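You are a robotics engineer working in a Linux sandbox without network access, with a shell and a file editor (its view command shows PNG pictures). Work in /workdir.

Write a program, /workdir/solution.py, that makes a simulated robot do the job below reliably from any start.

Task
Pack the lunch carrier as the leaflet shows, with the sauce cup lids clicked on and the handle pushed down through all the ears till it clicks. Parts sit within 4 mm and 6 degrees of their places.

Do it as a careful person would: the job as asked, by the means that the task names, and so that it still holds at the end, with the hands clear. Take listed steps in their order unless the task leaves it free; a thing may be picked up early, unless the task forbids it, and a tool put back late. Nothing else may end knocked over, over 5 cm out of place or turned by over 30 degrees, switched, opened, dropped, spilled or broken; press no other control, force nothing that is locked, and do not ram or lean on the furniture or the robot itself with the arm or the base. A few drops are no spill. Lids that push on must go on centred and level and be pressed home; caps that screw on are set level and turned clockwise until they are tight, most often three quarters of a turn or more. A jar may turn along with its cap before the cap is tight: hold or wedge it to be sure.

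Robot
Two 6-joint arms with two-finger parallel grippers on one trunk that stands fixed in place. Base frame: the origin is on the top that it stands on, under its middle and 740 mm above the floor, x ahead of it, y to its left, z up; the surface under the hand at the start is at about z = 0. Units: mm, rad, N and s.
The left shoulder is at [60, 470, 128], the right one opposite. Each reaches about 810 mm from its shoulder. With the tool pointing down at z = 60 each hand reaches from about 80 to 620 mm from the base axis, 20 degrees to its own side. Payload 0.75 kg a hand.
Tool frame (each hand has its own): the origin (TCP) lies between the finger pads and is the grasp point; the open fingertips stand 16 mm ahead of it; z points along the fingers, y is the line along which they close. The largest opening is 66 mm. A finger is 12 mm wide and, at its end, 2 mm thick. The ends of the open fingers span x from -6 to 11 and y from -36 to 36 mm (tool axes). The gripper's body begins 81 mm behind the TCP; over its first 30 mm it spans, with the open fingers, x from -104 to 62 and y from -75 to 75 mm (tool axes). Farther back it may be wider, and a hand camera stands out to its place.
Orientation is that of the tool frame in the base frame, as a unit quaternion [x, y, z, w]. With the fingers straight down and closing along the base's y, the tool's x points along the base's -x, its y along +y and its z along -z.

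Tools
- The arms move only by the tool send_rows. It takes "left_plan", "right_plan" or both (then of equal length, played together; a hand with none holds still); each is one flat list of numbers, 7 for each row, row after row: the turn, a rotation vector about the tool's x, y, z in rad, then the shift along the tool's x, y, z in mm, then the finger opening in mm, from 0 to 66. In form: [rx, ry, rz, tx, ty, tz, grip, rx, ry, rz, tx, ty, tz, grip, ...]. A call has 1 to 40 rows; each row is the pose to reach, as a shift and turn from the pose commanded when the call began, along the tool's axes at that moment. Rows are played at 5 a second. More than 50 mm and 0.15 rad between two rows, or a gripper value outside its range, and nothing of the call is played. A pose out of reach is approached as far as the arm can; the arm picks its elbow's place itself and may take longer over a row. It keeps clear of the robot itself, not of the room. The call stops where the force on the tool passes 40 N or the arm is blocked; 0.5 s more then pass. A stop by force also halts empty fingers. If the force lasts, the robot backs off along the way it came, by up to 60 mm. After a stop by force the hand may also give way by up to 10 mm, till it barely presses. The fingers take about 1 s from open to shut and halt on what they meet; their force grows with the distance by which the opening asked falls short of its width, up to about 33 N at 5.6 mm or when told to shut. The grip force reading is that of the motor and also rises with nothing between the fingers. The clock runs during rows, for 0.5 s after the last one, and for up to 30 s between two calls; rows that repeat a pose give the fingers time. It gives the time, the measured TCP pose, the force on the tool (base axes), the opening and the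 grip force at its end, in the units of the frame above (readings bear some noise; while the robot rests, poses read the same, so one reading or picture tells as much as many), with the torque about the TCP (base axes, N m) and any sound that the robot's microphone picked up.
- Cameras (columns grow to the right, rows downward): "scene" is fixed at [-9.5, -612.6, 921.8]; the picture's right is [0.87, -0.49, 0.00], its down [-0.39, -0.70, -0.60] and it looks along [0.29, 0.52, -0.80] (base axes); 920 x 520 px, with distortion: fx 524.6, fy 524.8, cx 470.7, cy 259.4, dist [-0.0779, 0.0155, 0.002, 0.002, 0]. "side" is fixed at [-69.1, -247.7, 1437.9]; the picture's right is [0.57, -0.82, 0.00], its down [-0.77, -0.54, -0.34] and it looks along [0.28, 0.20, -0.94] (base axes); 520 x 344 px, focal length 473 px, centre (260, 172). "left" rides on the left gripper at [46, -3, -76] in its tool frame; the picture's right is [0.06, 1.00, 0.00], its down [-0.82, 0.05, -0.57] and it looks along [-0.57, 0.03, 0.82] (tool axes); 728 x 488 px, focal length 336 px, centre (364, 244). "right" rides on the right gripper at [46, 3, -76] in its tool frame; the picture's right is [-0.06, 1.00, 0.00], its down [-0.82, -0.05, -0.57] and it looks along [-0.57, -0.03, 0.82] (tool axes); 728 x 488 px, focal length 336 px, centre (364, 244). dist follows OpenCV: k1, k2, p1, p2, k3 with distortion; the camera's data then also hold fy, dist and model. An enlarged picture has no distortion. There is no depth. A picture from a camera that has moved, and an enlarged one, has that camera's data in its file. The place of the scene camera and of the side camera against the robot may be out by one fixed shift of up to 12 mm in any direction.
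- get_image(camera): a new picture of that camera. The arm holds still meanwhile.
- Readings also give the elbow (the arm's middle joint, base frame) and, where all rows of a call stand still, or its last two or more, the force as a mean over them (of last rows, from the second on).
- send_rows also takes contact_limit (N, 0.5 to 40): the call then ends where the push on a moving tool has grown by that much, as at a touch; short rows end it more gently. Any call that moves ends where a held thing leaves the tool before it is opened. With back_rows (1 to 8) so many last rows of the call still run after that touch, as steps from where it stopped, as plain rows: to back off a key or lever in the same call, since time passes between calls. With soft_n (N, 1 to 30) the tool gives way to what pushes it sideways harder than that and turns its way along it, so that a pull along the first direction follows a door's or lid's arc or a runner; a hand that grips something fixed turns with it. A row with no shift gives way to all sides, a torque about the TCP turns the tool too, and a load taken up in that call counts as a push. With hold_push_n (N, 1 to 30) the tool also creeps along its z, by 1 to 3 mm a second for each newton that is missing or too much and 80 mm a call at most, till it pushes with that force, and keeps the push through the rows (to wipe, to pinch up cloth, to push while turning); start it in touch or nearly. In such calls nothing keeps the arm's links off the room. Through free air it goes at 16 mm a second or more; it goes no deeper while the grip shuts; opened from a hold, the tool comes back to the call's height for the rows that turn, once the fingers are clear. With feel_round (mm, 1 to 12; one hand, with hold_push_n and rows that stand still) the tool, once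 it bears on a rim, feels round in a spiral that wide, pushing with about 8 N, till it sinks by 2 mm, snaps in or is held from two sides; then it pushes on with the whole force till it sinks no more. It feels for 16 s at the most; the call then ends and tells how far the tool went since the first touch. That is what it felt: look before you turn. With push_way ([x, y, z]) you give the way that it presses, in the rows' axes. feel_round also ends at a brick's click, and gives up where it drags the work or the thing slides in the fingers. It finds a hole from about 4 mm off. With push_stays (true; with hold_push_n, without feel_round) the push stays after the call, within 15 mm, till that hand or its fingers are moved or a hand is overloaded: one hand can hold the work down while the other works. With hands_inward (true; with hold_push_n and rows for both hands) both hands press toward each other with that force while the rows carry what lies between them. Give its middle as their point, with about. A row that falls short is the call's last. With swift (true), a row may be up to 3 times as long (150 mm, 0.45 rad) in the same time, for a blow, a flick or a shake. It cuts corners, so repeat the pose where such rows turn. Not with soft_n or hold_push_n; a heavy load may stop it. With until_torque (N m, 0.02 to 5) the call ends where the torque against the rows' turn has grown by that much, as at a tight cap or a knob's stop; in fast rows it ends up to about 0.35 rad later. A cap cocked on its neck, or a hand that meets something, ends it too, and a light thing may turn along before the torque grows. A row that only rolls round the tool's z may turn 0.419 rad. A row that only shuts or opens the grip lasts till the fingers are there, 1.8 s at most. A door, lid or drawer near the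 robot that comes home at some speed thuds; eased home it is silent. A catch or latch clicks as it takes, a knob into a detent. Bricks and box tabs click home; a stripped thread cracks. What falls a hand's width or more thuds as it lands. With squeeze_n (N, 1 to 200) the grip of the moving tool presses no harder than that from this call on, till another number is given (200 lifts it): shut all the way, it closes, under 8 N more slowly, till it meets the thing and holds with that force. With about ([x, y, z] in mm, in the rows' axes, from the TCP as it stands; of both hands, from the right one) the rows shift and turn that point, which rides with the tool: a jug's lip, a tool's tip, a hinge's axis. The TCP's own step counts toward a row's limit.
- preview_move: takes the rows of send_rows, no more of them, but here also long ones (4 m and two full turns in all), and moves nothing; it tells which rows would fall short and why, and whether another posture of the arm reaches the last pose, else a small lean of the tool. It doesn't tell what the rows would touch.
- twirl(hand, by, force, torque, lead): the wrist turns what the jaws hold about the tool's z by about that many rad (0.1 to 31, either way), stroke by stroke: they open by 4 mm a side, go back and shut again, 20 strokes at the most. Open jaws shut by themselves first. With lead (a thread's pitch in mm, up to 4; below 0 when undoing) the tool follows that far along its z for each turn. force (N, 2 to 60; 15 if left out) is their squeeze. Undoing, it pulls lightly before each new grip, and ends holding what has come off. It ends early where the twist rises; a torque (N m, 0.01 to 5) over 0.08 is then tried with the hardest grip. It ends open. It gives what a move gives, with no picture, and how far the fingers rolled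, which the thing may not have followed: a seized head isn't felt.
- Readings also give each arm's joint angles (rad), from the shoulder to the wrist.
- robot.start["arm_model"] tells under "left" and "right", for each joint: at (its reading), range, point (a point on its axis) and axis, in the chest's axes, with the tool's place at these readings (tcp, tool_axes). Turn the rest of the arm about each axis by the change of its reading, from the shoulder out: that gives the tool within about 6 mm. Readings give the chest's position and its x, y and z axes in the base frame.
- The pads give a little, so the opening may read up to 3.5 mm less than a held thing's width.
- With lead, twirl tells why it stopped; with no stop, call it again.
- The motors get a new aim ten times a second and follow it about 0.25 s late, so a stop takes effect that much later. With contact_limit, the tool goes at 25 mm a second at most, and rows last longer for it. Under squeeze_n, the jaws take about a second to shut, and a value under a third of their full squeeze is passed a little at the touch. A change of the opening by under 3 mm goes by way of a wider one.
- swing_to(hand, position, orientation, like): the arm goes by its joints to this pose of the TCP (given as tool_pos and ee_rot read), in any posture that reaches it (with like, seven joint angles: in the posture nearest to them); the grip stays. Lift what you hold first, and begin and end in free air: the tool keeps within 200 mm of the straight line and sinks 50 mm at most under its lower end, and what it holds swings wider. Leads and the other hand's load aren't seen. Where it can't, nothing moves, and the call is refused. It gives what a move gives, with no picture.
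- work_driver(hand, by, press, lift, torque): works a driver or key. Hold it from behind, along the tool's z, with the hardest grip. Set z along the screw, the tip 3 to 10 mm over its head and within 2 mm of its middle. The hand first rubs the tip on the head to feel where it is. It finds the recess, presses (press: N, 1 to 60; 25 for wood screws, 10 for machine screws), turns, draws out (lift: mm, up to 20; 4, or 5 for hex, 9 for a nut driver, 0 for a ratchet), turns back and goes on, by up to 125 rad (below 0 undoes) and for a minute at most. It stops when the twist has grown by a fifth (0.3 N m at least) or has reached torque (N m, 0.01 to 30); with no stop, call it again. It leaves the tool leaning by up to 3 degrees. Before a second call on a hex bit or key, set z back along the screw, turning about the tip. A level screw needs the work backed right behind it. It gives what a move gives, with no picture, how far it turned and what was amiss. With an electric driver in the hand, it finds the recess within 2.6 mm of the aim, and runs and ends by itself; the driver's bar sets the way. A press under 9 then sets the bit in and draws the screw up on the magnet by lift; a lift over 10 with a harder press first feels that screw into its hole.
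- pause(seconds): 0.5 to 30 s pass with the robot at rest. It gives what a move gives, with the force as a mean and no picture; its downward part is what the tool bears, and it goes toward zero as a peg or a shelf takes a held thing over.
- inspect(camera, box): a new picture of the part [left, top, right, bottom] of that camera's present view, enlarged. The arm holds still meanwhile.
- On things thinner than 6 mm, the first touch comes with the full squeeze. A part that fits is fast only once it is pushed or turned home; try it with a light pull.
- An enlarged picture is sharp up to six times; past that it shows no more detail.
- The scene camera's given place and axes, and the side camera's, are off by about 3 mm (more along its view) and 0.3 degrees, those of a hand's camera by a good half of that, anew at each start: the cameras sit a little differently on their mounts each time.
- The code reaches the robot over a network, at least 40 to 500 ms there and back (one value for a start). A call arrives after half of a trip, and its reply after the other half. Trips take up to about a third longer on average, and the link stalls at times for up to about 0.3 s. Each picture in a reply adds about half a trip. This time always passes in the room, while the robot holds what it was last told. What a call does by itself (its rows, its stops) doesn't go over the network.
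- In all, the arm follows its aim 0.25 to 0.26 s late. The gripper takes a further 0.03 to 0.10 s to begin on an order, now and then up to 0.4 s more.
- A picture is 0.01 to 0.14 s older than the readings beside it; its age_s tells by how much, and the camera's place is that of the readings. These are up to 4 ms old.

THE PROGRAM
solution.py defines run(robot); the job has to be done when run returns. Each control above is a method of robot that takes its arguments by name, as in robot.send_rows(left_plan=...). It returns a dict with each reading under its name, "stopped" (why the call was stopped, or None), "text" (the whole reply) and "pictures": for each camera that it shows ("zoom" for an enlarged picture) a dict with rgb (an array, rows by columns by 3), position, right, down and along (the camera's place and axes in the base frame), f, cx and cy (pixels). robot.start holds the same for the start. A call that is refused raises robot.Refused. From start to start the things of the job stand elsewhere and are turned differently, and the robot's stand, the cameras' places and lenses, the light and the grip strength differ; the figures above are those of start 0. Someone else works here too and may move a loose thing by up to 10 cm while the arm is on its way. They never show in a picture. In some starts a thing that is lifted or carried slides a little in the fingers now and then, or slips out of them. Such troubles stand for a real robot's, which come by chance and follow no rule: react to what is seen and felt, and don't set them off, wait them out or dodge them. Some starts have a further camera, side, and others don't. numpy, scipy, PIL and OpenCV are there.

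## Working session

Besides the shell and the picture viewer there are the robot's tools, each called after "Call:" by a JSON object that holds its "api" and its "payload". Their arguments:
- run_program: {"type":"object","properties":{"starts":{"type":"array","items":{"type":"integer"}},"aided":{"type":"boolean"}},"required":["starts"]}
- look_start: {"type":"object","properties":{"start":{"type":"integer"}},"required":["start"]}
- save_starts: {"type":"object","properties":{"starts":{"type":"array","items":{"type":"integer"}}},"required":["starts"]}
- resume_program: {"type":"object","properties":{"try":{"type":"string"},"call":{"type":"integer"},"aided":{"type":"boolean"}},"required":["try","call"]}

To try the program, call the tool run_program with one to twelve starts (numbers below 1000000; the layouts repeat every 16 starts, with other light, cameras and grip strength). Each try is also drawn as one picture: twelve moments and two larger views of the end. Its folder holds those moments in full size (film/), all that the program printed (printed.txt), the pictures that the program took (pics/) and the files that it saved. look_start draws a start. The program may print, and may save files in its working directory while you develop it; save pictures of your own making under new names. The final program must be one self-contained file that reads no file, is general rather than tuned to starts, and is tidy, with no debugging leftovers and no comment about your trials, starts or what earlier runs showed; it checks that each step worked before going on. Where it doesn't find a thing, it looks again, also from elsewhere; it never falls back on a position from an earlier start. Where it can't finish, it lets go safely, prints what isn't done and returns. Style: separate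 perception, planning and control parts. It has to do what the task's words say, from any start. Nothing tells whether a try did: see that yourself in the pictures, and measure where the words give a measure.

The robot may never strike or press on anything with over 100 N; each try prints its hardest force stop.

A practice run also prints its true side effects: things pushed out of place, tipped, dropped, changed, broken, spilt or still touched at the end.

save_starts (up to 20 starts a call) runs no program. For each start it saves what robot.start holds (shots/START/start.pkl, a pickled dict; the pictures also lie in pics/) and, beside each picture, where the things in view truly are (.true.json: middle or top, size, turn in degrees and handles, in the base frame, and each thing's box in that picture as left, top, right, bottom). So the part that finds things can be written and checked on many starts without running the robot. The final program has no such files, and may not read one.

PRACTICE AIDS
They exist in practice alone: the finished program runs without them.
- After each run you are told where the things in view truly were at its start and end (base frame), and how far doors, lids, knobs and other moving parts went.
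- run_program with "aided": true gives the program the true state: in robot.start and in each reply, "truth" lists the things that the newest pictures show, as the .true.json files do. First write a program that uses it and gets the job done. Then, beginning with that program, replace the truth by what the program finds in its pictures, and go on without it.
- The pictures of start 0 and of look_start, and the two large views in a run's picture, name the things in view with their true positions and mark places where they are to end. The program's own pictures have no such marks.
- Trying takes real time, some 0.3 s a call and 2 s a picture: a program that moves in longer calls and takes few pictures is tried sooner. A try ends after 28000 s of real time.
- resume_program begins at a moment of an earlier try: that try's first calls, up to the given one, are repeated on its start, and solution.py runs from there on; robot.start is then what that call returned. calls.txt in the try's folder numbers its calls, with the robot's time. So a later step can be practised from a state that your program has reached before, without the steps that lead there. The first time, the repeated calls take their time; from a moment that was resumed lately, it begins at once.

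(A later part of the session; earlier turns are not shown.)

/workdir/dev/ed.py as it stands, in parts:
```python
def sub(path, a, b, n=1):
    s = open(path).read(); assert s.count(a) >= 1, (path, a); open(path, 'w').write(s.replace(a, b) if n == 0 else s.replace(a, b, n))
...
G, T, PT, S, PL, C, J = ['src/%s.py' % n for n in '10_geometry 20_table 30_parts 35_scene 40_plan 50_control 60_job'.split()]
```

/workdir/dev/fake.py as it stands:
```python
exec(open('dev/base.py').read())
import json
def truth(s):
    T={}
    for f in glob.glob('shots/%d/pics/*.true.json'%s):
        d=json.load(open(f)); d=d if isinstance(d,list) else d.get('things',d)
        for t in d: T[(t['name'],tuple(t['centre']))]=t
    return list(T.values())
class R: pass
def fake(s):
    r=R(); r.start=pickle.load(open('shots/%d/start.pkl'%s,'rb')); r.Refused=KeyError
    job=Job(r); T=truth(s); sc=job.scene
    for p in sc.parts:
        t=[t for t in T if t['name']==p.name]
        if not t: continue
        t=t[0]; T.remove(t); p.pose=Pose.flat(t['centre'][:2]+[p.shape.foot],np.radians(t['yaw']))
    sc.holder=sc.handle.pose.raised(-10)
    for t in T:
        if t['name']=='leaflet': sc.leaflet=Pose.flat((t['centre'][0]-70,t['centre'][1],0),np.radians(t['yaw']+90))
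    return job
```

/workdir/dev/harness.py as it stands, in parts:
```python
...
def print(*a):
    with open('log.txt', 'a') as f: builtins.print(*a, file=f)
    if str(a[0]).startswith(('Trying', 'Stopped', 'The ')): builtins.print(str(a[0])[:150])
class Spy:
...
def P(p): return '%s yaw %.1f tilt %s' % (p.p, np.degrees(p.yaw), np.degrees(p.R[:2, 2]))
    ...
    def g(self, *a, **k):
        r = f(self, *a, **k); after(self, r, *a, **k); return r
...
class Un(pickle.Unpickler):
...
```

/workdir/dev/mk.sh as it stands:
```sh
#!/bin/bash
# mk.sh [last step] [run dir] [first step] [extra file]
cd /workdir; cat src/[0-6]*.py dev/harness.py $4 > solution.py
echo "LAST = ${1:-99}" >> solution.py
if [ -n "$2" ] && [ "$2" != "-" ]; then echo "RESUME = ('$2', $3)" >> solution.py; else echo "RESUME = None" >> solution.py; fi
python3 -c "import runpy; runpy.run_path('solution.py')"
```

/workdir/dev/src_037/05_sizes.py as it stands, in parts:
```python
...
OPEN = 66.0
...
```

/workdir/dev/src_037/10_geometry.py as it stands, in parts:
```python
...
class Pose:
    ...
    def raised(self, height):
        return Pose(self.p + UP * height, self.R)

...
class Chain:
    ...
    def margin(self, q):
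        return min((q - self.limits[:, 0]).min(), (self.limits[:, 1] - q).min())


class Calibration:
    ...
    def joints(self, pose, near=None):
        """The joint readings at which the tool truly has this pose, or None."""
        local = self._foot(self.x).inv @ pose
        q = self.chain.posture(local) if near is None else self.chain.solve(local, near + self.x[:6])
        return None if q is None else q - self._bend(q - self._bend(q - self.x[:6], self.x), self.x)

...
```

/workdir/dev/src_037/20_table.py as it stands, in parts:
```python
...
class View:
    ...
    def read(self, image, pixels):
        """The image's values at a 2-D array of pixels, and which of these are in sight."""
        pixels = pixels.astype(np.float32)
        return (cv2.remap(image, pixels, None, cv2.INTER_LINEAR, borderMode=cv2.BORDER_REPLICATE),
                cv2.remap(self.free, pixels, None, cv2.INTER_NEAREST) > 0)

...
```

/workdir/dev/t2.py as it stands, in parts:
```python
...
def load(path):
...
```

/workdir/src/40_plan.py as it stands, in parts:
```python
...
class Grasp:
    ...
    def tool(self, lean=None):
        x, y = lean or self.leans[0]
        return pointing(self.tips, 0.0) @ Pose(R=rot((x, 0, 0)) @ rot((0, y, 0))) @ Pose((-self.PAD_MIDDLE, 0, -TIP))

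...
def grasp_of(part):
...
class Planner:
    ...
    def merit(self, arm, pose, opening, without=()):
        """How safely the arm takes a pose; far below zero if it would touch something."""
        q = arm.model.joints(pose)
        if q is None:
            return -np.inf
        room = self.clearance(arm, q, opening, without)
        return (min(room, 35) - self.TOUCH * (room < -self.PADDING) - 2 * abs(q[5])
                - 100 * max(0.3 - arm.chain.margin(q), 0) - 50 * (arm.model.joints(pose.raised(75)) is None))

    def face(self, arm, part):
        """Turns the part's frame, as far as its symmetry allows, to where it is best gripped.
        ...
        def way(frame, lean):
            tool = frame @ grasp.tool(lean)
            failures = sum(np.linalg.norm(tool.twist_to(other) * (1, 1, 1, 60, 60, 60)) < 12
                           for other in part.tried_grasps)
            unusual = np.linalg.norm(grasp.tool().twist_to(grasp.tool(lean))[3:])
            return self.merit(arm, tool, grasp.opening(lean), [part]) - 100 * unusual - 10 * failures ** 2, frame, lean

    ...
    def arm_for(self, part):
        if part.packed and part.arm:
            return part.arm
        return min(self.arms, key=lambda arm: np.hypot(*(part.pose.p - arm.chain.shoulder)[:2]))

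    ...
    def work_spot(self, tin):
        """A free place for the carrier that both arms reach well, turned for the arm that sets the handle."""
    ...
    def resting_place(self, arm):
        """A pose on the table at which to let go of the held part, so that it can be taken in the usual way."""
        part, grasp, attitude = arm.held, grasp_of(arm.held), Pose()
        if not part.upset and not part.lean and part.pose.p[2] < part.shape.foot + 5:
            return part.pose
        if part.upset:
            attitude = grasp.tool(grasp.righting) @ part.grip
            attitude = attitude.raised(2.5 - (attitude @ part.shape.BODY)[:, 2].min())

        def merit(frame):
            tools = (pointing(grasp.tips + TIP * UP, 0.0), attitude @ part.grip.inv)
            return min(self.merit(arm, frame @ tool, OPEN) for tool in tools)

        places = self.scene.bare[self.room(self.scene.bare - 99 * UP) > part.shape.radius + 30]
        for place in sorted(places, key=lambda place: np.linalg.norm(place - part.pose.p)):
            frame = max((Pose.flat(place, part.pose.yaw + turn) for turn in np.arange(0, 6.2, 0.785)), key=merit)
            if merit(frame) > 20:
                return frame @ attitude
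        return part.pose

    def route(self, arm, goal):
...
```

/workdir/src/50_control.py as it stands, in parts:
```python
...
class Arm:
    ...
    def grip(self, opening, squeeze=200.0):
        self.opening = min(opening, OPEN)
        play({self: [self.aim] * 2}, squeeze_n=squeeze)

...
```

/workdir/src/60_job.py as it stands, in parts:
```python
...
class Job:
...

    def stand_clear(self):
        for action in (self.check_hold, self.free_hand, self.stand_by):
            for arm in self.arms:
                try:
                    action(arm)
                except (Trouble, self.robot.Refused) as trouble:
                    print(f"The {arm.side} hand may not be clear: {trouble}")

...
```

```bash
cd /workdir; cat > dev/t47.py <<'E'
import sys, glob
src = ''.join(open(f).read() for f in sorted(glob.glob('src/*.py'))) + open('dev/harness.py').read()
exec(src); print = builtins.print
class R: Refused = KeyError
SPY = R()
for f in ('041_start1/state307', '041_start11/state139', '041_start7/state227'):
    job, _ = Un(open('runs/%s.pkl' % f, 'rb')).load()
    arm = next(a for a in job.arms if a.held); part = arm.held; pl = job.planner
    print(f, arm.side, 'tool', P(arm.pose), 'part.pose', P(part.pose), 'lean', part.lean, type(part.upset).__name__, 'bare', len(job.scene.bare))
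    print('  grip', P(part.grip), 'nominal', P(grasp_of(part).tool((0, 0)).inv))
    t = time.time(); rp = pl.resting_place(arm); tool = rp @ part.grip.inv
    print('  rest', P(rp), 'tool', P(tool), 'secs', time.time() - t)
    for h in (0, 25, 48, 65, 75):
        q = arm.model.joints(tool.raised(h)); print('    ', h, None if q is None else (np.degrees(q), round(arm.chain.margin(q), 2)), pl.merit(arm, tool.raised(h), OPEN))
E
python3 dev/t47.py; sed -n 96,112p runs/041_start11/log.txt | cut -c1-330; grep -n "def joints" -B2 -A22 src/*.py | head -80
```

```text
041_start1/state307 right tool [228.9  -8.9 152.3] yaw -20.6 tilt [-0.1  0.2] part.pose [122.9 -98.5   5.8] yaw -20.9 tilt [-14.7 -38.4] lean None RollOnEdge bare 2067
  grip [ 3.1  0.  29.8] yaw 180.0 tilt [0. 0.] nominal [ 2.5  0.  32.5] yaw 180.0 tilt [0. 0.]
  rest [122.9 -98.5   5.8] yaw -20.9 tilt [-14.7 -38.4] tool [ 118.2 -119.6   26.5] yaw 159.1 tilt [14.7 38.4] secs 0.2053067684173584
     0 (array([ 84.2,   1.9, 148.3,  36.1, -16.4,  67.5]), np.float64(0.52)) 32.64362864975393
     25 (array([  84.2,   -3.7,  147.2, -127.1,   15.3, -129.9]), np.float64(0.54)) 30.465148271427513
     48 (array([  84.2,   -8.4,  145.7, -100.6,   12.7, -157.1]), np.float64(0.31)) 29.5169979977925
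     65 None -inf
     75 (array([ 84.2, -13.2, 143.4, -64.9,  13.6, 166.6]), np.float64(0.15)) 13.923988408978744
041_start11/state139 right tool [ 292.5 -128.5   83.7] yaw 135.7 tilt [28.6 29.1] part.pose [ 305.8 -110.4    5.8] yaw -45.3 tilt [-29.2 -28.9] lean None RollOnEdge bare 2294
  grip [ 5.2  0.  31.2] yaw 180.0 tilt [0. 0.] nominal [ 2.5  0.  32.5] yaw 180.0 tilt [0. 0.]
  rest [ 305.8 -110.4    5.8] yaw -45.3 tilt [-29.2 -28.9] tool [ 293.6 -129.8   27.5] yaw 134.7 tilt [29.2 28.9] secs 0.1973721981048584
     0 (array([  58.8,    9. ,  136.2, -131.1,   17.8, -123.1]), np.float64(0.73)) 30.703565507349232
     25 (array([  58.7,    4.5,  135.2, -111.6,   14.6, -143.1]), np.float64(0.56)) 30.004780817424702
     48 (array([  58.7,    0.6,  133.9,  -85.4,   13.5, -169.8]), np.float64(0.09)) 8.17957925848997
     65 (array([ 58.6,  -1.9, 132.7, -65.6,  14.2, 170.1]), np.float64(0.09)) 7.661834359710863
     75 (array([ 58.6,  -3.3, 131.9, -55.8,  15.2, 160. ]), np.float64(0.26)) 25.53325118589439
041_start7/state227 right tool [240.   14.1 148.9] yaw 136.6 tilt [-0.3 -0.6] part.pose [ 272.  -147.9    5.8] yaw -43.5 tilt [-28.3 -29.8] lean None RollOnEdge bare 2151
  grip [ 2.3  0.  31.9] yaw 180.0 tilt [0. 0.] nominal [ 2.5  0.  32.5] yaw 180.0 tilt [0. 0.]
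  rest [ 284.  -147.9    5.8] yaw -43.5 tilt [-28.3 -29.8] tool [ 269.9 -166.    28. ] yaw 136.5 tilt [28.3 29.8] secs 0.2105245590209961
     0 (array([ 60.1,   4. , 144.6,  35.2, -16. ,  64.5]), np.float64(0.58)) 32.74967774264116
     25 (array([  60. ,   -1.3,  143.5, -127.2,   12.6, -133.7]), np.float64(0.6)) 30.33306765266129
     48 (array([  60. ,   -5.7,  142. ,  -98.9,   10.3, -162.5]), np.float64(0.22)) 21.183735975797244
     65 None -inf
     75 (array([ 60. , -10.2, 139.8, -62. ,  11.5, 160.1]), np.float64(0.26)) 25.43137170019688
   go #131 miss [ 0.9 -0.2  2.5]
   go #132 miss [-2.4  1.2  1.6]
   go #133 miss [ 1.7 -0.2  1.3]
   grip #134 right width 27.7 force 7.8
   go #135 miss [ 0.5  0.7 -1.6] held [-7.6  0.3 33.4] yaw 17.2 tilt [-0.2  0.5] F [0.4, -0.6, -5.3] 
   go #136 miss [-0.2  0.5  0. ] held [-8.1  1.  63.4] yaw 16.9 tilt [-0.1  0.4] F [-1.1, -2.8, -4.8] 
   #139 right hand out of reach, approached as far as the arm can: row 5 (row 5: joint 6 at its end (1 is at the shoulder); short by 5.0 mm and 0.017 rad)
   TROUBLE ('a pose is out of reach',) ['free_hand', 'settle', 'g', 'go', 'follow', 'play']
Trying again: a pose is out of reach
  TRUE teal tin [ 1.   0.3 26. ] yaw 0 tilt 0; cream tin [ 0.  0. 72.] yaw 0 tilt 0; spring roll [-8.3 23.6 67. ] yaw 16 tilt 42
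  SEEN teal tin [ 1.4  1.5 -0. ] yaw 0.1; cream tin [ 0.   0.  46.3] yaw 0.0
STEP recover after call 139 t=248 cpu 27
   #141 right hand out of reach, approached as far as the arm can: row 4 (row 4: joint 6 at its end (1 is at the shoulder); short by 5.0 mm and 0.017 rad)
   TROUBLE ('a pose is out of reach',) ['free_hand', 'settle', 'g', 'go', 'follow', 'play']
Trying again: a pose is out of reach
  TRUE teal tin [ 1.   0.3 26. ] yaw 0 tilt 0; cream tin [ 0.  0. 72.] yaw 0 tilt 0; spring roll [-8.3 23.6 67. ] yaw 16 tilt 42
  SEEN teal tin [ 1.4  1.5 -0. ] yaw 0.1; cream tin [ 0.   0.  46.3] yaw 0.0
src/10_geometry.py-202-        return self._foot(x) @ self.chain.tool(q + self._bend(q, x))
src/10_geometry.py-203-
src/10_geometry.py:204:    def joints(self, pose, near=None):
src/10_geometry.py-205-        """The joint readings at which the tool truly has this pose, or None."""
src/10_geometry.py-206-        local = self._foot(self.x).inv @ pose
src/10_geometry.py-207-        q = self.chain.posture(local) if near is None else self.chain.solve(local, near + self.x[:6])
src/10_geometry.py-208-        return None if q is None else q - self._bend(q - self._bend(q - self.x[:6], self.x), self.x)
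src/10_geometry.py-209-
src/10_geometry.py-210-    def _camera_and_slope(self, q):
src/10_geometry.py-211-        camera = self.tool(q) @ self.mount()
src/10_geometry.py-212-        tried = [self.x + d for d in np.diag(self.SPREAD * 1e-3)]
src/10_geometry.py-213-        slope = np.stack([camera.twist_to(self.tool(q, x) @ self.mount(x)) for x in tried], 1)
src/10_geometry.py-214-        return camera, slope / (self.SPREAD * 1e-3)
src/10_geometry.py-215-
src/10_geometry.py-216-    def expect_camera(self, q):
src/10_geometry.py-217-        """The camera's pose and its covariance."""
src/10_geometry.py-218-        camera, slope = self._camera_and_slope(q)
src/10_geometry.py-219-        return camera, slope @ self.covariance @ slope.T + 4 * self.NOISE
src/10_geometry.py-220-
src/10_geometry.py-221-    def learn(self, q, camera, covariance):
src/10_geometry.py-222-        """Takes in that the camera was seen at this pose while the joints read q."""
src/10_geometry.py-223-        self.fixes.append({"q": q, "camera": camera, "info": np.linalg.inv(covariance + self.NOISE)})
src/10_geometry.py-224-        early = len(self.fixes) <= 8
src/10_geometry.py-225-        for _ in range(2 if early else 1):
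src/10_geometry.py-226-            for fix in self.fixes if early else self.fixes[-1:]:
```

```bash
cd /workdir; sed -n '/^class Chain/,/^class Calibration/p' src/10_geometry.py; cat dev/ed.py; cat dev/drops.sh; cat dev/t32.py | head -40
```

```text
class Chain:
    """The nominal kinematics of one arm."""

    JOINTS = [0, 1, 3, 4, 5, 6]

    def __init__(self, model, chest):
        self.at = np.array(model["at"])[self.JOINTS]
        self.limits = np.array(model["range"])[self.JOINTS]
        self.points = np.array(model["point"])[self.JOINTS] + chest
        self.axes = unit(np.array(model["axis"])[self.JOINTS])
        self.home = Pose(np.add(model["tcp"], chest), rot(rotvec(np.transpose(model["tool_axes"]))))
        self.shoulder = self.points[1]

    def frames(self, q):
        """The tool's pose, and a point and the direction of each joint's axis."""
        link, points, axes = Pose(), [], []
        for point, axis, turn in zip(self.points, self.axes, rot(self.axes * (q - self.at)[:, None])):
            points.append(link @ point)
            axes.append(link.R @ axis)
            link = link @ Pose(point - turn @ point, turn)
        return link @ self.home, np.array(points), np.array(axes)

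    def tool(self, q):
        return self.frames(q)[0]

    def jacobian(self, q):
        tool, points, axes = self.frames(q)
        return tool, np.vstack([np.cross(axes, tool.p - points).T, axes.T])

    def weight_torques(self, q):
        """Rough torques of the arm's own weight in N m."""
        tool, points, axes = self.frames(q)
        centres = np.array([points[0], 0.3 * points[1] + 0.7 * points[2], (points[2] + points[3]) / 2,
                            (points[3] + points[4]) / 2, tool @ (0, 0, -160), tool @ (-10, 0, -100)])
        newtons = np.triu(np.tile([0.0, 7.8, 3.1, 4.0, 1.2, 5.9], (6, 1)))
        levers = newtons @ centres - newtons.sum(1)[:, None] * points
        return (axes * np.cross(UP, levers)).sum(1) / 1000

    def solve(self, pose, q):
        """Joint angles near q that reach the pose, or None."""
        q = np.array(q, float)
        for _ in range(25):
            tool, J = self.jacobian(q)
            step = np.linalg.lstsq(J, tool.twist_to(pose), rcond=None)[0]
            size = np.abs(step).max()
            q += step * min(1.0, 0.5 / max(size, 1e-9))
            if size < 1e-4:
                return q
        return None

    def posture(self, pose):
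        """Joint angles with the elbow up and the wrist unflipped that reach the pose, or None."""
        wrist = pose @ (self.home.inv @ self.points[4]) - self.shoulder
        if np.linalg.norm(wrist) > np.linalg.norm(np.diff(self.points[[1, 2, 4]], axis=0), axis=1).sum() - 8:
            return None
        at_home = self.points[4] - self.shoulder
        swing = np.arctan2(wrist[1], wrist[0]) - np.arctan2(at_home[1], at_home[0])
        q = np.array([self.at[0] + swing * self.axes[0, 2], 0.0, 1.7, 0.0, 1.3, 0.0])
        tool, _, axes = self.frames(q)
        q[5] = np.arctan2(axes[5] @ np.cross(tool.R[:, 0], pose.R[:, 0]), tool.R[:, 0] @ pose.R[:, 0])
        q = self.solve(pose, q)
        return None if q is None or self.margin(wrap(q)) < 0.05 else wrap(q)

    def margin(self, q):
        return min((q - self.limits[:, 0]).min(), (self.limits[:, 1] - q).min())


class Calibration:
def sub(path, a, b, n=1):
    s = open(path).read(); assert s.count(a) >= 1, (path, a); open(path, 'w').write(s.replace(a, b) if n == 0 else s.replace(a, b, n))
def between(path, a, b, new):
    s = open(path).read(); i = s.index(a); j = s.index(b, i + 1) if b else len(s); open(path, 'w').write(s[:i] + new + s[j:])
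G, T, PT, S, PL, C, J = ['src/%s.py' % n for n in '10_geometry 20_table 30_parts 35_scene 40_plan 50_control 60_job'.split()]
for d in runs/$1_*; do echo == $d; grep "^DROP\|TROUBLE" $d/log.txt | grep -v "let fall" | cut -c1-130 | sed "s/'advance', //g; s/   TROUBLE//; s/spring //; s/'run', 'work', 'work', //; s/DROP //" | uniq -c | sed 's/^ *//' | head -14; grep "TRUE" $d/log.txt | tail -1 | sed 's/.*tin [^;]*;//' | cut -c1-200; done
exec(open('dev/fake.py').read())
for s in range(16):
    job = fake(s); sc, pl = job.scene, job.planner; out = []
    for part in sc.in_order:
        if part.pose is None: out.append('?'); continue
        if part is sc.tins[0]: part.seat = pl.work_spot(part)
        arm = part.arm = pl.arm_for(part); g = grasp_of(part)
        try:
            pl.face(arm, part); tool = part.pose @ g.tool(part.lean); q = arm.model.joints(tool)
            out.append('%3.0f%s' % (pl.clearance(arm, q, g.opening(part.lean), [part]), '*' if part.lean else ''))
        except Trouble: out.append('FAIL')
        part.packed = True; part.pose = part.place if part.base is None or part.base.pose else None
    print(s, ' '.join(out))
```

```bash
cd /workdir; cat > dev/t48.py <<'E'
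exec(open('dev/fake.py').read())
for s in range(16):
    job = fake(s); sc, pl = job.scene, job.planner; out = []
    for part in sc.in_order:
        if part.pose is None: out.append('?'); continue
        if part is sc.tins[0]: part.seat = pl.work_spot(part)
        arm = part.arm = pl.arm_for(part); g = grasp_of(part)
        try:
            pl.face(arm, part); tool = part.pose @ g.tool(part.lean); q = arm.model.joints(tool)
            out.append('%4.0f/%.1f%s' % (np.degrees(tool.yaw), q[4], '*' if part.lean else ''))
        except Trouble: out.append('FAIL')
        part.packed = True; part.pose = part.place if part.base is None or part.base.pose else None
    print(s, ' '.join(out))
E
python3 dev/t48.py > /tmp/a.txt
python3 - <<'E'
exec(open('dev/ed.py').read())
sub(PL, """        return (min(room, 35) - self.TOUCH * (room < -self.PADDING) - 2 * abs(q[5])
""", """        return (min(room, 35) - self.TOUCH * (room < -self.PADDING) - 2 * abs(q[5]) - 100 * max(0.55 - q[4], 0)
""")
sub(PL, """            if merit(frame) > 20:
                return frame @ attitude
""", """            if merit(frame) > 20:
                self.scene.bare = self.scene.bare[np.linalg.norm(self.scene.bare - place, axis=1) > 30]
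                return frame @ attitude
""")
E
python3 dev/t48.py > /tmp/b.txt; cat /tmp/a.txt; diff /tmp/a.txt /tmp/b.txt; python3 dev/t47.py | grep -v grip
```

```text
0  -88/1.1  135/1.0  135/0.9  161/0.9  102/1.2  174/1.0  -95/0.9 -100/1.0 -177/1.3  178/0.9  -82/0.9
1   81/1.2  170/1.0  127/1.2  153/0.8 -171/0.9  113/0.9  -54/0.8   -0/1.0   97/1.1 -160/1.1  -67/1.0
2  -94/1.2  149/0.9  126/1.0  143/1.0  102/1.1   84/0.9 -154/0.8   17/0.9  178/1.3 -160/0.8  -73/0.9
3  -90/1.1  149/1.0  145/0.9  144/1.0  146/0.8  111/0.9 -176/0.8   33/1.0  -90/1.3 -162/1.0  -82/0.9
4  -76/1.1  130/0.9  151/1.0  140/1.1  125/0.8   91/1.0 -151/0.8  -71/0.9 -112/1.2 -160/1.1 -113/1.4
5  -85/1.1  169/0.9  122/1.0  157/1.0   99/0.8  175/0.9 -120/0.8 -145/1.0   84/1.3 -176/1.1  -79/0.9
6  -93/1.1  150/1.0  172/0.9   74/1.2  140/0.8   73/0.9  -81/0.8  -87/1.0  -97/1.3 -177/0.9  -91/1.0
7  152/1.0  164/0.9  161/1.1  162/0.9  142/0.8 -172/0.9   -4/0.8  139/0.8   91/1.3 -164/1.2  -88/1.0
8  156/1.0  129/0.9  153/0.9  158/1.0  123/0.9   77/1.0 -164/0.8  -70/0.9  131/1.3 -147/1.0 -108/1.3
9  -90/1.1  105/0.9  154/0.9  153/0.8  108/1.1   82/1.0   15/0.9 -152/0.8 -147/1.2 -173/1.2 -103/1.2
10  -88/1.1  165/1.0  170/0.9  153/1.1  138/0.9  107/1.0  -76/0.8 -102/0.9  -98/1.3 -170/0.9  -75/0.9
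11  -94/1.1  124/1.0  162/0.9  115/0.8  150/1.0 -142/0.9  -19/0.8  162/0.9  -95/1.3  179/0.9  -95/1.1
12 -172/1.1  161/0.9  104/0.9  153/0.9  166/0.8  114/1.0  -98/0.8  158/0.8 -159/1.3 -176/1.0  -69/0.8
13  -37/1.1  165/0.9   69/0.9  162/0.9   98/0.8   96/1.1 -136/0.9 -106/0.9 -104/1.3 -172/1.2  -82/1.0
14 -160/1.2  171/1.0  171/1.0  147/0.8  152/1.1  117/0.9  -29/0.9 -171/0.8  157/1.3 -169/1.1  -98/1.2
15  138/1.1  176/0.9  118/1.0  172/0.9  107/0.8   82/0.9 -179/0.8  172/0.9  171/1.2 -158/1.1  -77/1.1
041_start1/state307 right tool [228.9  -8.9 152.3] yaw -20.6 tilt [-0.1  0.2] part.pose [122.9 -98.5   5.8] yaw -20.9 tilt [-14.7 -38.4] lean None RollOnEdge bare 2067
  rest [ 128.8 -103.4    5.8] yaw -66.1 tilt [-37.6 -16.7] tool [ 110.5 -114.9   26.5] yaw 113.9 tilt [37.6 16.7] secs 0.1929950714111328
     0 (array([ 102.3,   13.1,  130.2,  -66.8,   51.6, -138.6]), np.float64(0.64)) 25.107224983711816
     25 (array([ 102.3,    9. ,  129.3,  -63.1,   53.7, -144.5]), np.float64(0.53)) 24.902869065212087
     48 (array([ 102.3,    5.5,  128.1,  -60. ,   55.9, -149.6]), np.float64(0.44)) 26.067091228148406
     65 (array([ 102.2,    3.1,  127. ,  -58. ,   57.7, -153.3]), np.float64(0.38)) 29.65032229502086
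     75 (array([ 102.2,    1.8,  126.3,  -56.8,   58.8, -155.3]), np.float64(0.34)) 29.578071724725397
041_start11/state139 right tool [ 292.5 -128.5   83.7] yaw 135.7 tilt [28.6 29.1] part.pose [ 305.8 -110.4    5.8] yaw -45.3 tilt [-29.2 -28.9] lean None RollOnEdge bare 2294
  rest [ 310.9 -153.4    5.8] yaw -90.5 tilt [-41.1   0.4] tool [ 288.5 -158.4   27.5] yaw 89.5 tilt [41.1 -0.4] secs 1.989746332168579
     0 (array([  72.5,   15.2,  125.5,  -63.7,   50.9, -143.7]), np.float64(0.55)) 20.49047872971539
     25 (array([  72.4,   11.4,  124.6,  -60. ,   52.8, -149.5]), np.float64(0.45)) 20.28929279603271
     48 (array([  72.4,    8.1,  123.4,  -56.8,   54.9, -154.6]), np.float64(0.36)) 22.787312005573842
     65 (array([  72.4,    5.9,  122.4,  -54.6,   56.5, -158.2]), np.float64(0.29)) -21.93030091696851
     75 (array([  72.3,    4.6,  121.6,  -53.4,   57.6, -160.2]), np.float64(0.26)) -24.802386397441797
041_start7/state227 right tool [240.   14.1 148.9] yaw 136.6 tilt [-0.3 -0.6] part.pose [ 272.  -147.9    5.8] yaw -43.5 tilt [-28.3 -29.8] lean None RollOnEdge bare 2151
  rest [ 287.4 -155.9    5.8] yaw -88.7 tilt [-41.1  -0.9] tool [ 264.6 -158.8   28. ] yaw 91.3 tilt [41.1  0.9] secs 0.1927964687347412
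     0 (array([  77.8,   14.9,  126.9,  -67.4,   49.9, -142.9]), np.float64(0.56)) 20.808274363756716
     25 (array([  77.8,   10.9,  126.1,  -63.8,   51.9, -148.6]), np.float64(0.46)) 20.609644444320075
     48 (array([  77.8,    7.6,  124.9,  -60.7,   54.1, -153.6]), np.float64(0.37)) 24.77648679017583
     65 (array([  77.8,    5.3,  123.8,  -58.6,   55.8, -157.2]), np.float64(0.31)) 29.22305547617526
     75 (array([  77.8,    4.1,  123. ,  -57.5,   56.9, -159.2]), np.float64(0.28)) -22.941417197278778
```

```bash
cd /workdir; python3 - <<'E'
exec(open('dev/ed.py').read())
sub(J, """    def stand_clear(self):
        for action in (self.check_hold, self.free_hand, self.stand_by):
""", """    def stand_clear(self):
        \"\"\"Frees the hands, at a second try if need be, and takes them out of the way.\"\"\"
        for action in (self.check_hold, self.free_hand) * 2 + (self.stand_by,):
""")
E
dev/mk.sh 8 - 0 dev/x7.py
```

```text
(no output)
```

Call:
{"api": "run_program", "payload": {"starts": [1,7,11,4], "aided": true}}

```text
start 1: the program ran to its end; ended at 978 s after 558 calls; force stops 0; side effects: none; picture: runs/042_start1/film.png
truly, at the start (base frame, mm): teal tin middle [278.0, 42.0, 26.0], turned -99.0 degrees; cream tin middle [198.0, 241.0, 26.0], turned 113.0 degrees; yellow tin middle [372.0, 230.0, 26.0], turned 97.0 degrees; tin lid middle [429.0, -245.0, 17.0], turned 5.0 degrees; sauce cup middle [444.0, 401.0, 16.0], turned -25.0 degrees; spring roll middle [176.0, -303.0, 13.0], turned -54.0 degrees; sauce cup middle [516.0, 321.0, 16.0], turned 67.0 degrees; spring roll middle [118.0, -79.0, 13.0], turned 0.0 degrees; sauce cup lid middle [272.0, 392.0, 6.0], turned -132.0 degrees; sauce cup lid middle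 [407.0, 524.0, 6.0], turned -51.0 degrees; carrier handle middle [489.0, -66.0, 107.0], turned -67.0 degrees; leaflet middle [666.0, 274.0, 133.0], turned -88.0 degrees
truly, at the end (base frame, mm): teal tin middle [233.0, 11.0, 26.0], turned -20.0 degrees; cream tin middle [233.0, 9.0, 72.0], turned 157.0 degrees; yellow tin middle [372.0, 230.0, 26.0], turned 97.0 degrees; tin lid middle [429.0, -245.0, 17.0], turned 5.0 degrees; sauce cup middle [444.0, 401.0, 16.0], turned -25.0 degrees; spring roll middle [85.0, -140.0, 15.0], turned -174.0 degrees; sauce cup middle [516.0, 321.0, 16.0], turned 67.0 degrees; spring roll middle [241.0, 32.0, 66.0], turned 156.0 degrees; sauce cup lid middle [272.0, 392.0, 6.0], turned -132.0 degrees; sauce cup lid middle [407.0, 524.0, 6.0], turned -51.0 degrees; carrier handle middle [489.0, -66.0, 107.0], turned -67.0 degrees; square dish middle [257.0, -145.0, 4.0], turned -90.0 degrees
Trying again: stopped in row 6 (right hand): the held thing left the tool; the commanded pose is now the measured one
Trying again: stopped in row 5 (right hand): the held thing left the tool; the commanded pose is now the measured one
Trying again: the fingers do not get round the spring roll
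Trying again: stopped in row 7 (right hand): the held thing left the tool; the commanded pose is now the measured one
Trying again: the spring roll is not to be seen
Trying again: the spring roll is not to be seen
Stopped: a pose is out of reach. Not done: spring roll, yellow tin, tin lid, carrier handle.
sur 1 6 7 rec 7 rec 7 rec 7 rec 7 rec 7 7 rec 7 8 rec 8 8 rec 8 rec 8 8 rec sur 8 rec sur 8 | calls 558 real 1317

start 7: the program ran to its end; ended at 1300 s after 695 calls; force stops 0; side effects: none; picture: runs/042_start7/film.png
truly, at the start (base frame, mm): teal tin middle [181.0, -75.0, 26.0], turned -28.0 degrees; cream tin middle [163.0, 140.0, 26.0], turned -172.0 degrees; yellow tin middle [379.0, 122.0, 26.0], turned -89.0 degrees; tin lid middle [536.0, -386.0, 17.0], turned 61.0 degrees; sauce cup middle [316.0, 261.0, 16.0], turned -121.0 degrees; spring roll middle [82.0, -263.0, 13.0], turned -4.0 degrees; sauce cup middle [479.0, 290.0, 16.0], turned 86.0 degrees; spring roll middle [277.0, -279.0, 17.0], turned -41.0 degrees; sauce cup lid middle [400.0, 293.0, 6.0], turned -108.0 degrees; sauce cup lid middle [202.0, 343.0, 6.0], turned -83.0 degrees; carrier handle middle [425.0, -159.0, 107.0], turned -88.0 degrees; square dish middle [278.0, -259.0, 4.0], turned -82.0 degrees; leaflet middle [660.0, 143.0, 133.0], turned -92.0 degrees
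truly, at the end (base frame, mm): teal tin middle [238.0, -11.0, 26.0], turned -22.0 degrees; cream tin middle [238.0, -12.0, 72.0], turned 160.0 degrees; yellow tin middle [379.0, 122.0, 26.0], turned -89.0 degrees; tin lid middle [536.0, -386.0, 17.0], turned 61.0 degrees; sauce cup middle [316.0, 261.0, 16.0], turned -121.0 degrees; spring roll middle [229.0, -37.0, 66.0], turned 160.0 degrees; sauce cup middle [479.0, 290.0, 16.0], turned 86.0 degrees; spring roll middle [248.0, 7.0, 66.0], turned 158.0 degrees; sauce cup lid middle [400.0, 293.0, 6.0], turned -108.0 degrees; sauce cup lid middle [202.0, 343.0, 6.0], turned -83.0 degrees; carrier handle middle [425.0, -159.0, 107.0], turned -88.0 degrees; handle holder middle [428.0, -159.0, 25.0], turned -88.0 degrees; square dish middle [278.0, -259.0, 4.0], turned -82.0 degrees
Trying again: not to be seen: cream tin
Trying again: the spring roll does not lie flat
Trying again: the spring roll is not to be seen
Trying again: stopped in row 5 (right hand): the held thing left the tool; the commanded pose is now the measured one
sur rec sur 1 6 7 rec 7 7 rec 7 7 rec 7 7 rec sur 7 rec 7 7 7 8 rec 8 8 8 rec 8 rec 8 rec 8 | calls 695 real 1690

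start 11: the program ran to its end; ended at 905 s after 481 calls; force stops 0; side effects: none; picture: runs/042_start11/film.png
truly, at the start (base frame, mm): teal tin middle [224.0, -47.0, 26.0], turned 86.0 degrees; cream tin middle [125.0, 151.0, 26.0], turned 38.0 degrees; yellow tin middle [433.0, 53.0, 26.0], turned -95.0 degrees; tin lid middle [384.0, -466.0, 17.0], turned 59.0 degrees; sauce cup middle [308.0, 148.0, 16.0], turned 49.0 degrees; spring roll middle [110.0, -262.0, 13.0], turned -19.0 degrees; sauce cup middle [286.0, 415.0, 16.0], turned 162.0 degrees; spring roll middle [257.0, -235.0, 17.0], turned 162.0 degrees; sauce cup lid middle [141.0, 327.0, 6.0], turned 55.0 degrees; sauce cup lid middle [428.0, 277.0, 6.0], turned 45.0 degrees; carrier handle middle [457.0, -171.0, 107.0], turned -95.0 degrees; square dish middle [274.0, -265.0, 4.0], turned -69.0 degrees; leaflet middle [655.0, 118.0, 133.0], turned -95.0 degrees
truly, at the end (base frame, mm): teal tin middle [201.0, -6.0, 26.0], turned -19.0 degrees; cream tin middle [201.0, -7.0, 72.0], turned -19.0 degrees; yellow tin middle [433.0, 53.0, 26.0], turned -95.0 degrees; tin lid middle [384.0, -466.0, 17.0], turned 59.0 degrees; sauce cup middle [308.0, 148.0, 16.0], turned 49.0 degrees; spring roll middle [192.0, -30.0, 66.0], turned 160.0 degrees; sauce cup middle [286.0, 415.0, 16.0], turned 162.0 degrees; spring roll middle [208.0, 13.0, 66.0], turned 161.0 degrees; sauce cup lid middle [141.0, 327.0, 6.0], turned 55.0 degrees; sauce cup lid middle [428.0, 277.0, 6.0], turned 45.0 degrees; carrier handle middle [457.0, -171.0, 107.0], turned -95.0 degrees; square dish middle [274.0, -265.0, 4.0], turned -69.0 degrees; handle holder middle [460.0, -171.0, 25.0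], turned -95.0 degrees
Trying again: the spring roll is not to be seen
sur 1 6 7 rec 7 rec 7 rec 7 7 7 rec sur 7 7 8 rec 8 rec 8 rec 8 | calls 481 real 1193

start 4: the program ran to its end; ended at 748 s after 351 calls; force stops 0; side effects: none; picture: runs/042_start4/film.png
truly, at the start (base frame, mm): teal tin middle [243.0, -42.0, 26.0], turned -76.0 degrees; cream tin middle [219.0, 134.0, 26.0], turned 91.0 degrees; yellow tin middle [426.0, 83.0, 26.0], turned 68.0 degrees; tin lid middle [485.0, -368.0, 17.0], turned -55.0 degrees; sauce cup middle [328.0, 353.0, 16.0], turned 160.0 degrees; spring roll middle [283.0, -377.0, 13.0], turned 29.0 degrees; sauce cup middle [358.0, 279.0, 16.0], turned 91.0 degrees; spring roll middle [303.0, -227.0, 17.0], turned 109.0 degrees; sauce cup lid middle [487.0, 298.0, 6.0], turned -100.0 degrees; sauce cup lid middle [173.0, 264.0, 6.0], turned -145.0 degrees; carrier handle middle [426.0, -125.0, 107.0], turned -113.0 degrees; handle holder middle [429.0, -126.0, 25.0], turned -113.0 degrees; square dish middle [266.0, -257.0, 4.0], turned -87.0 degrees; leaflet middle [652.0, 253.0, 133.0], turned -87.0 degrees
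truly, at the end (base frame, mm): teal tin middle [154.0, -20.0, 26.0], turned 168.0 degrees; cream tin middle [154.0, -20.0, 72.0], turned 169.0 degrees; yellow tin middle [426.0, 83.0, 26.0], turned 68.0 degrees; tin lid middle [485.0, -368.0, 17.0], turned -55.0 degrees; sauce cup middle [328.0, 353.0, 16.0], turned 160.0 degrees; spring roll middle [159.0, 3.0, 66.0], turned 168.0 degrees; sauce cup middle [358.0, 279.0, 16.0], turned 91.0 degrees; spring roll middle [151.0, -44.0, 66.0], turned 169.0 degrees; sauce cup lid middle [487.0, 298.0, 6.0], turned -100.0 degrees; sauce cup lid middle [173.0, 264.0, 6.0], turned -145.0 degrees; carrier handle middle [426.0, -125.0, 107.0], turned -113.0 degrees; square dish middle [266.0, -257.0, 4.0], turned -87.0 degrees; handle holder middle [429.0, -126.0, 25.0], turned -113.0 degrees
Trying again: stopped in row 6 (right hand): the held thing left the tool; the commanded pose is now the measured one
sur 1 6 7 rec 7 7 rec 7 rec 7 8 rec 8 rec 8 rec 8 rec 8 | calls 351 real 989
```

```bash
cd /workdir; for s in 1 7 11; do echo == $s; grep -n -B9 "TROUBLE ('the spring roll is not to be seen" runs/042_start$s/log.txt | cut -c1-170; done | head -70; grep -n -B3 "TROUBLE ('a pose is out" runs/042_start1/log.txt | cut -c1-220
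```

```text
== 1
448-   fit181 Roll v3 share 0.00 moved [0. 0. 0.] [0. 0. 0.] -> [ 136.5 -159.8    0. ]
449-   fit182 RollOnEdge v3 share 0.00 moved [0. 0. 0.] [0. 0. 0.] -> [ 136.5 -159.8    0. ]
450-   fit183 RollOnEdge v3 share 0.00 moved [0. 0. 0.] [0. 0. 0.] -> [ 136.5 -159.8    0. ]
451-   fit184 RollOnBevel v3 share 0.00 moved [0. 0. 0.] [0. 0. 0.] -> [ 136.5 -159.8    0. ]
452-   fit185 RollOnBevel v3 share 0.00 moved [0. 0. 0.] [0. 0. 0.] -> [ 136.5 -159.8    0. ]
453-   fit186 RollOnBevel v3 share 0.00 moved [0. 0. 0.] [0. 0. 0.] -> [ 136.5 -159.8    0. ]
454-   fit187 RollOnBevel v3 share 0.00 moved [0. 0. 0.] [0. 0. 0.] -> [ 136.5 -159.8    0. ]
455-   fit188 Roll v3 share 0.00 moved [0. 0. 0.] [0. 0. 0.] -> [ 136.5 -159.8    0. ]
456-   fit189 Roll v3 share 0.00 moved [0. 0. 0.] [0. 0. 0.] -> [ 136.5 -159.8    0. ]
457:   TROUBLE ('the spring roll is not to be seen',) ['work', 'advance', 'advance', 'pack', 'take_hold', 'examine']
--
477-   fit210 RollOnEdge v3 share 0.99 moved [ 0.1  0.2 -0.1] [ 0.6 -0.2 -0.1] -> [ 125.8 -171.7   -0.1]
478-   fit211 RollOnEdge v1 share 0.70 moved [-0.3 -0.2 -0. ] [-0.  -0.   0.1] -> [ 125.5 -172.    -0. ]
479-   fit212 RollOnEdge v1 share 0.77 moved [ 0.6 -1.  -0.9] [-0.8 -1.5  1.4] -> [ 126.1 -173.    -0.9]
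480-   grip #498 right width 36.7 force 0.1
481-   go #499 miss [-1.2  1.6 -0.5]
482-   fit213 RollOnEdge v1 share 0.00 moved [0. 0. 0.] [0. 0. 0.] -> [ 125.5 -172.     0. ]
483-   fit214 RollOnEdge v1 share 0.00 moved [0. 0. 0.] [0. 0. 0.] -> [ 125.5 -172.     0. ]
484-   fit215 RollOnEdge v1 share 0.00 moved [0. 0. 0.] [0. 0. 0.] -> [ 125.5 -172.     0. ]
485-   fit216 RollOnEdge v1 share 0.00 moved [0. 0. 0.] [0. 0. 0.] -> [ 125.5 -172.     0. ]
486:   TROUBLE ('the spring roll is not to be seen',) ['advance', 'advance', 'pack', 'take_hold', 'approach', 'find']
== 7
257-   fit138 Roll v2 share 0.14 moved [-0.9  0.3  1.8] [-0.1  0.1 -0.6] -> [ 249.2 -165.7    1.8]
258-   fit139 RollOnEdge v2 share 0.14 moved [-2.6  4.5 -0. ] [ 0.  -0.  -4.3] -> [ 247.8 -165.4   -0. ]
259-   fit140 RollOnEdge v2 share 0.13 moved [-1.1  0.8  1.9] [-0.1 -0.3 -1.1] -> [ 246.7 -164.6    1.9]
260-   fit141 RollOnBevel v2 share 0.11 moved [-0.4  1.9 -0. ] [ 0. -0. -4.] -> [ 250.  -168.1   -0. ]
261-   fit142 RollOnBevel v2 share 0.12 moved [-0.6  2.3  1.6] [-0.1 -0.1 -1.4] -> [ 249.3 -165.8    1.6]
262-   fit143 RollOnBevel v2 share 0.13 moved [-2.2  4.6 -0. ] [ 0.  -0.  -4.6] -> [ 248.1 -165.4   -0. ]
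263-   fit144 RollOnBevel v2 share 0.17 moved [-1.4  1.2  3. ] [ 0.3 -0.5 -0.4] -> [ 246.8 -164.2    3. ]
264-   fit145 Roll v2 share 0.14 moved [-0.2  3.9  0. ] [ 0.  -0.  -5.3] -> [ 250.2 -166.     0. ]
265-   fit146 Roll v2 share 0.14 moved [-0.9  0.3  1.8] [-0.1  0.1 -0.6] -> [ 249.2 -165.7    1.8]
266:   TROUBLE ('the spring roll is not to be seen',) ['work', 'advance', 'advance', 'pack', 'take_hold', 'examine']
== 11
222-   fit112 Roll v3 share 0.29 moved [ 3.3 -0.9 -6.8] [1.6 0.3 1.2] -> [ 202.6 -181.8   -6.8]
223-   fit113 RollOnEdge v3 share 0.13 moved [-2.5  1.1 -0. ] [ 0.  -0.  -2.7] -> [ 196.3 -180.1   -0. ]
224-   fit114 RollOnEdge v3 share 0.13 moved [-0.   0.   0.1] [-0.  -0.1 -0. ] -> [ 196.3 -180.1    0.1]
225-   fit115 RollOnBevel v3 share 0.13 moved [ 0.3  0.8 -0. ] [ 0.   0.  -2.7] -> [ 199.  -180.4   -0. ]
226-   fit116 RollOnBevel v3 share 0.14 moved [ 0.8 -0.4 -1.8] [ 0.   0.2 -0. ] -> [ 199.8 -180.8   -1.8]
227-   fit117 RollOnBevel v3 share 0.13 moved [-1.9  0.9 -0. ] [ 0.  -0.  -2.7] -> [ 196.8 -180.3   -0. ]
228-   fit118 RollOnBevel v3 share 0.13 moved [ 0.8 -0.2 -1.5] [ 0.1 -0.1 -0. ] -> [ 197.6 -180.5   -1.5]
229-   fit119 Roll v3 share 0.13 moved [0.5 0.3 0. ] [-0.  -0.  -2.6] -> [ 199.3 -181.     0. ]
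230-   fit120 Roll v3 share 0.29 moved [ 3.3 -0.9 -6.8] [1.6 0.3 1.2] -> [ 202.6 -181.8   -6.8]
231:   TROUBLE ('the spring roll is not to be seen',) ['work', 'advance', 'advance', 'pack', 'take_hold', 'examine']
509-   fit238 RollOnEdge v1 share 0.93 moved [ 0.2  0.5 -0. ] [ 0.   0.  -0.2] -> [  78.7 -142.1   -0. ]
510-   fit239 RollOnEdge v1 share 0.91 moved [-0.5  0.8 -0.9] [0.2 1.1 1. ] -> [  78.1 -141.2   -0.9]
511-   #555 right hand out of reach, approached as far as the arm can: row 6 (row 6: joint 6 at its end (1 is at the shoulder); short by 8.0 mm and 0.0 rad)
512:   TROUBLE ('a pose is out of reach',) ['take_hold', 'approach', 'g', 'go', 'follow', 'play']
```

```bash
cd /workdir; awk 'length>120' src/*.py; cat src/*.py > solution.py; mkdir -p dev/src_043; cp src/*.py dev/src_043/; python3 -c "import runpy; runpy.run_path('solution.py')"; python3 -m pyflakes solution.py 2>&1 | head; md5sum solution.py; grep -n "truth\|open(\|pickle" solution.py
```

```text
python3.13: No module named pyflakes
58d5740848645aea0e82e11a584b0e23  solution.py
```

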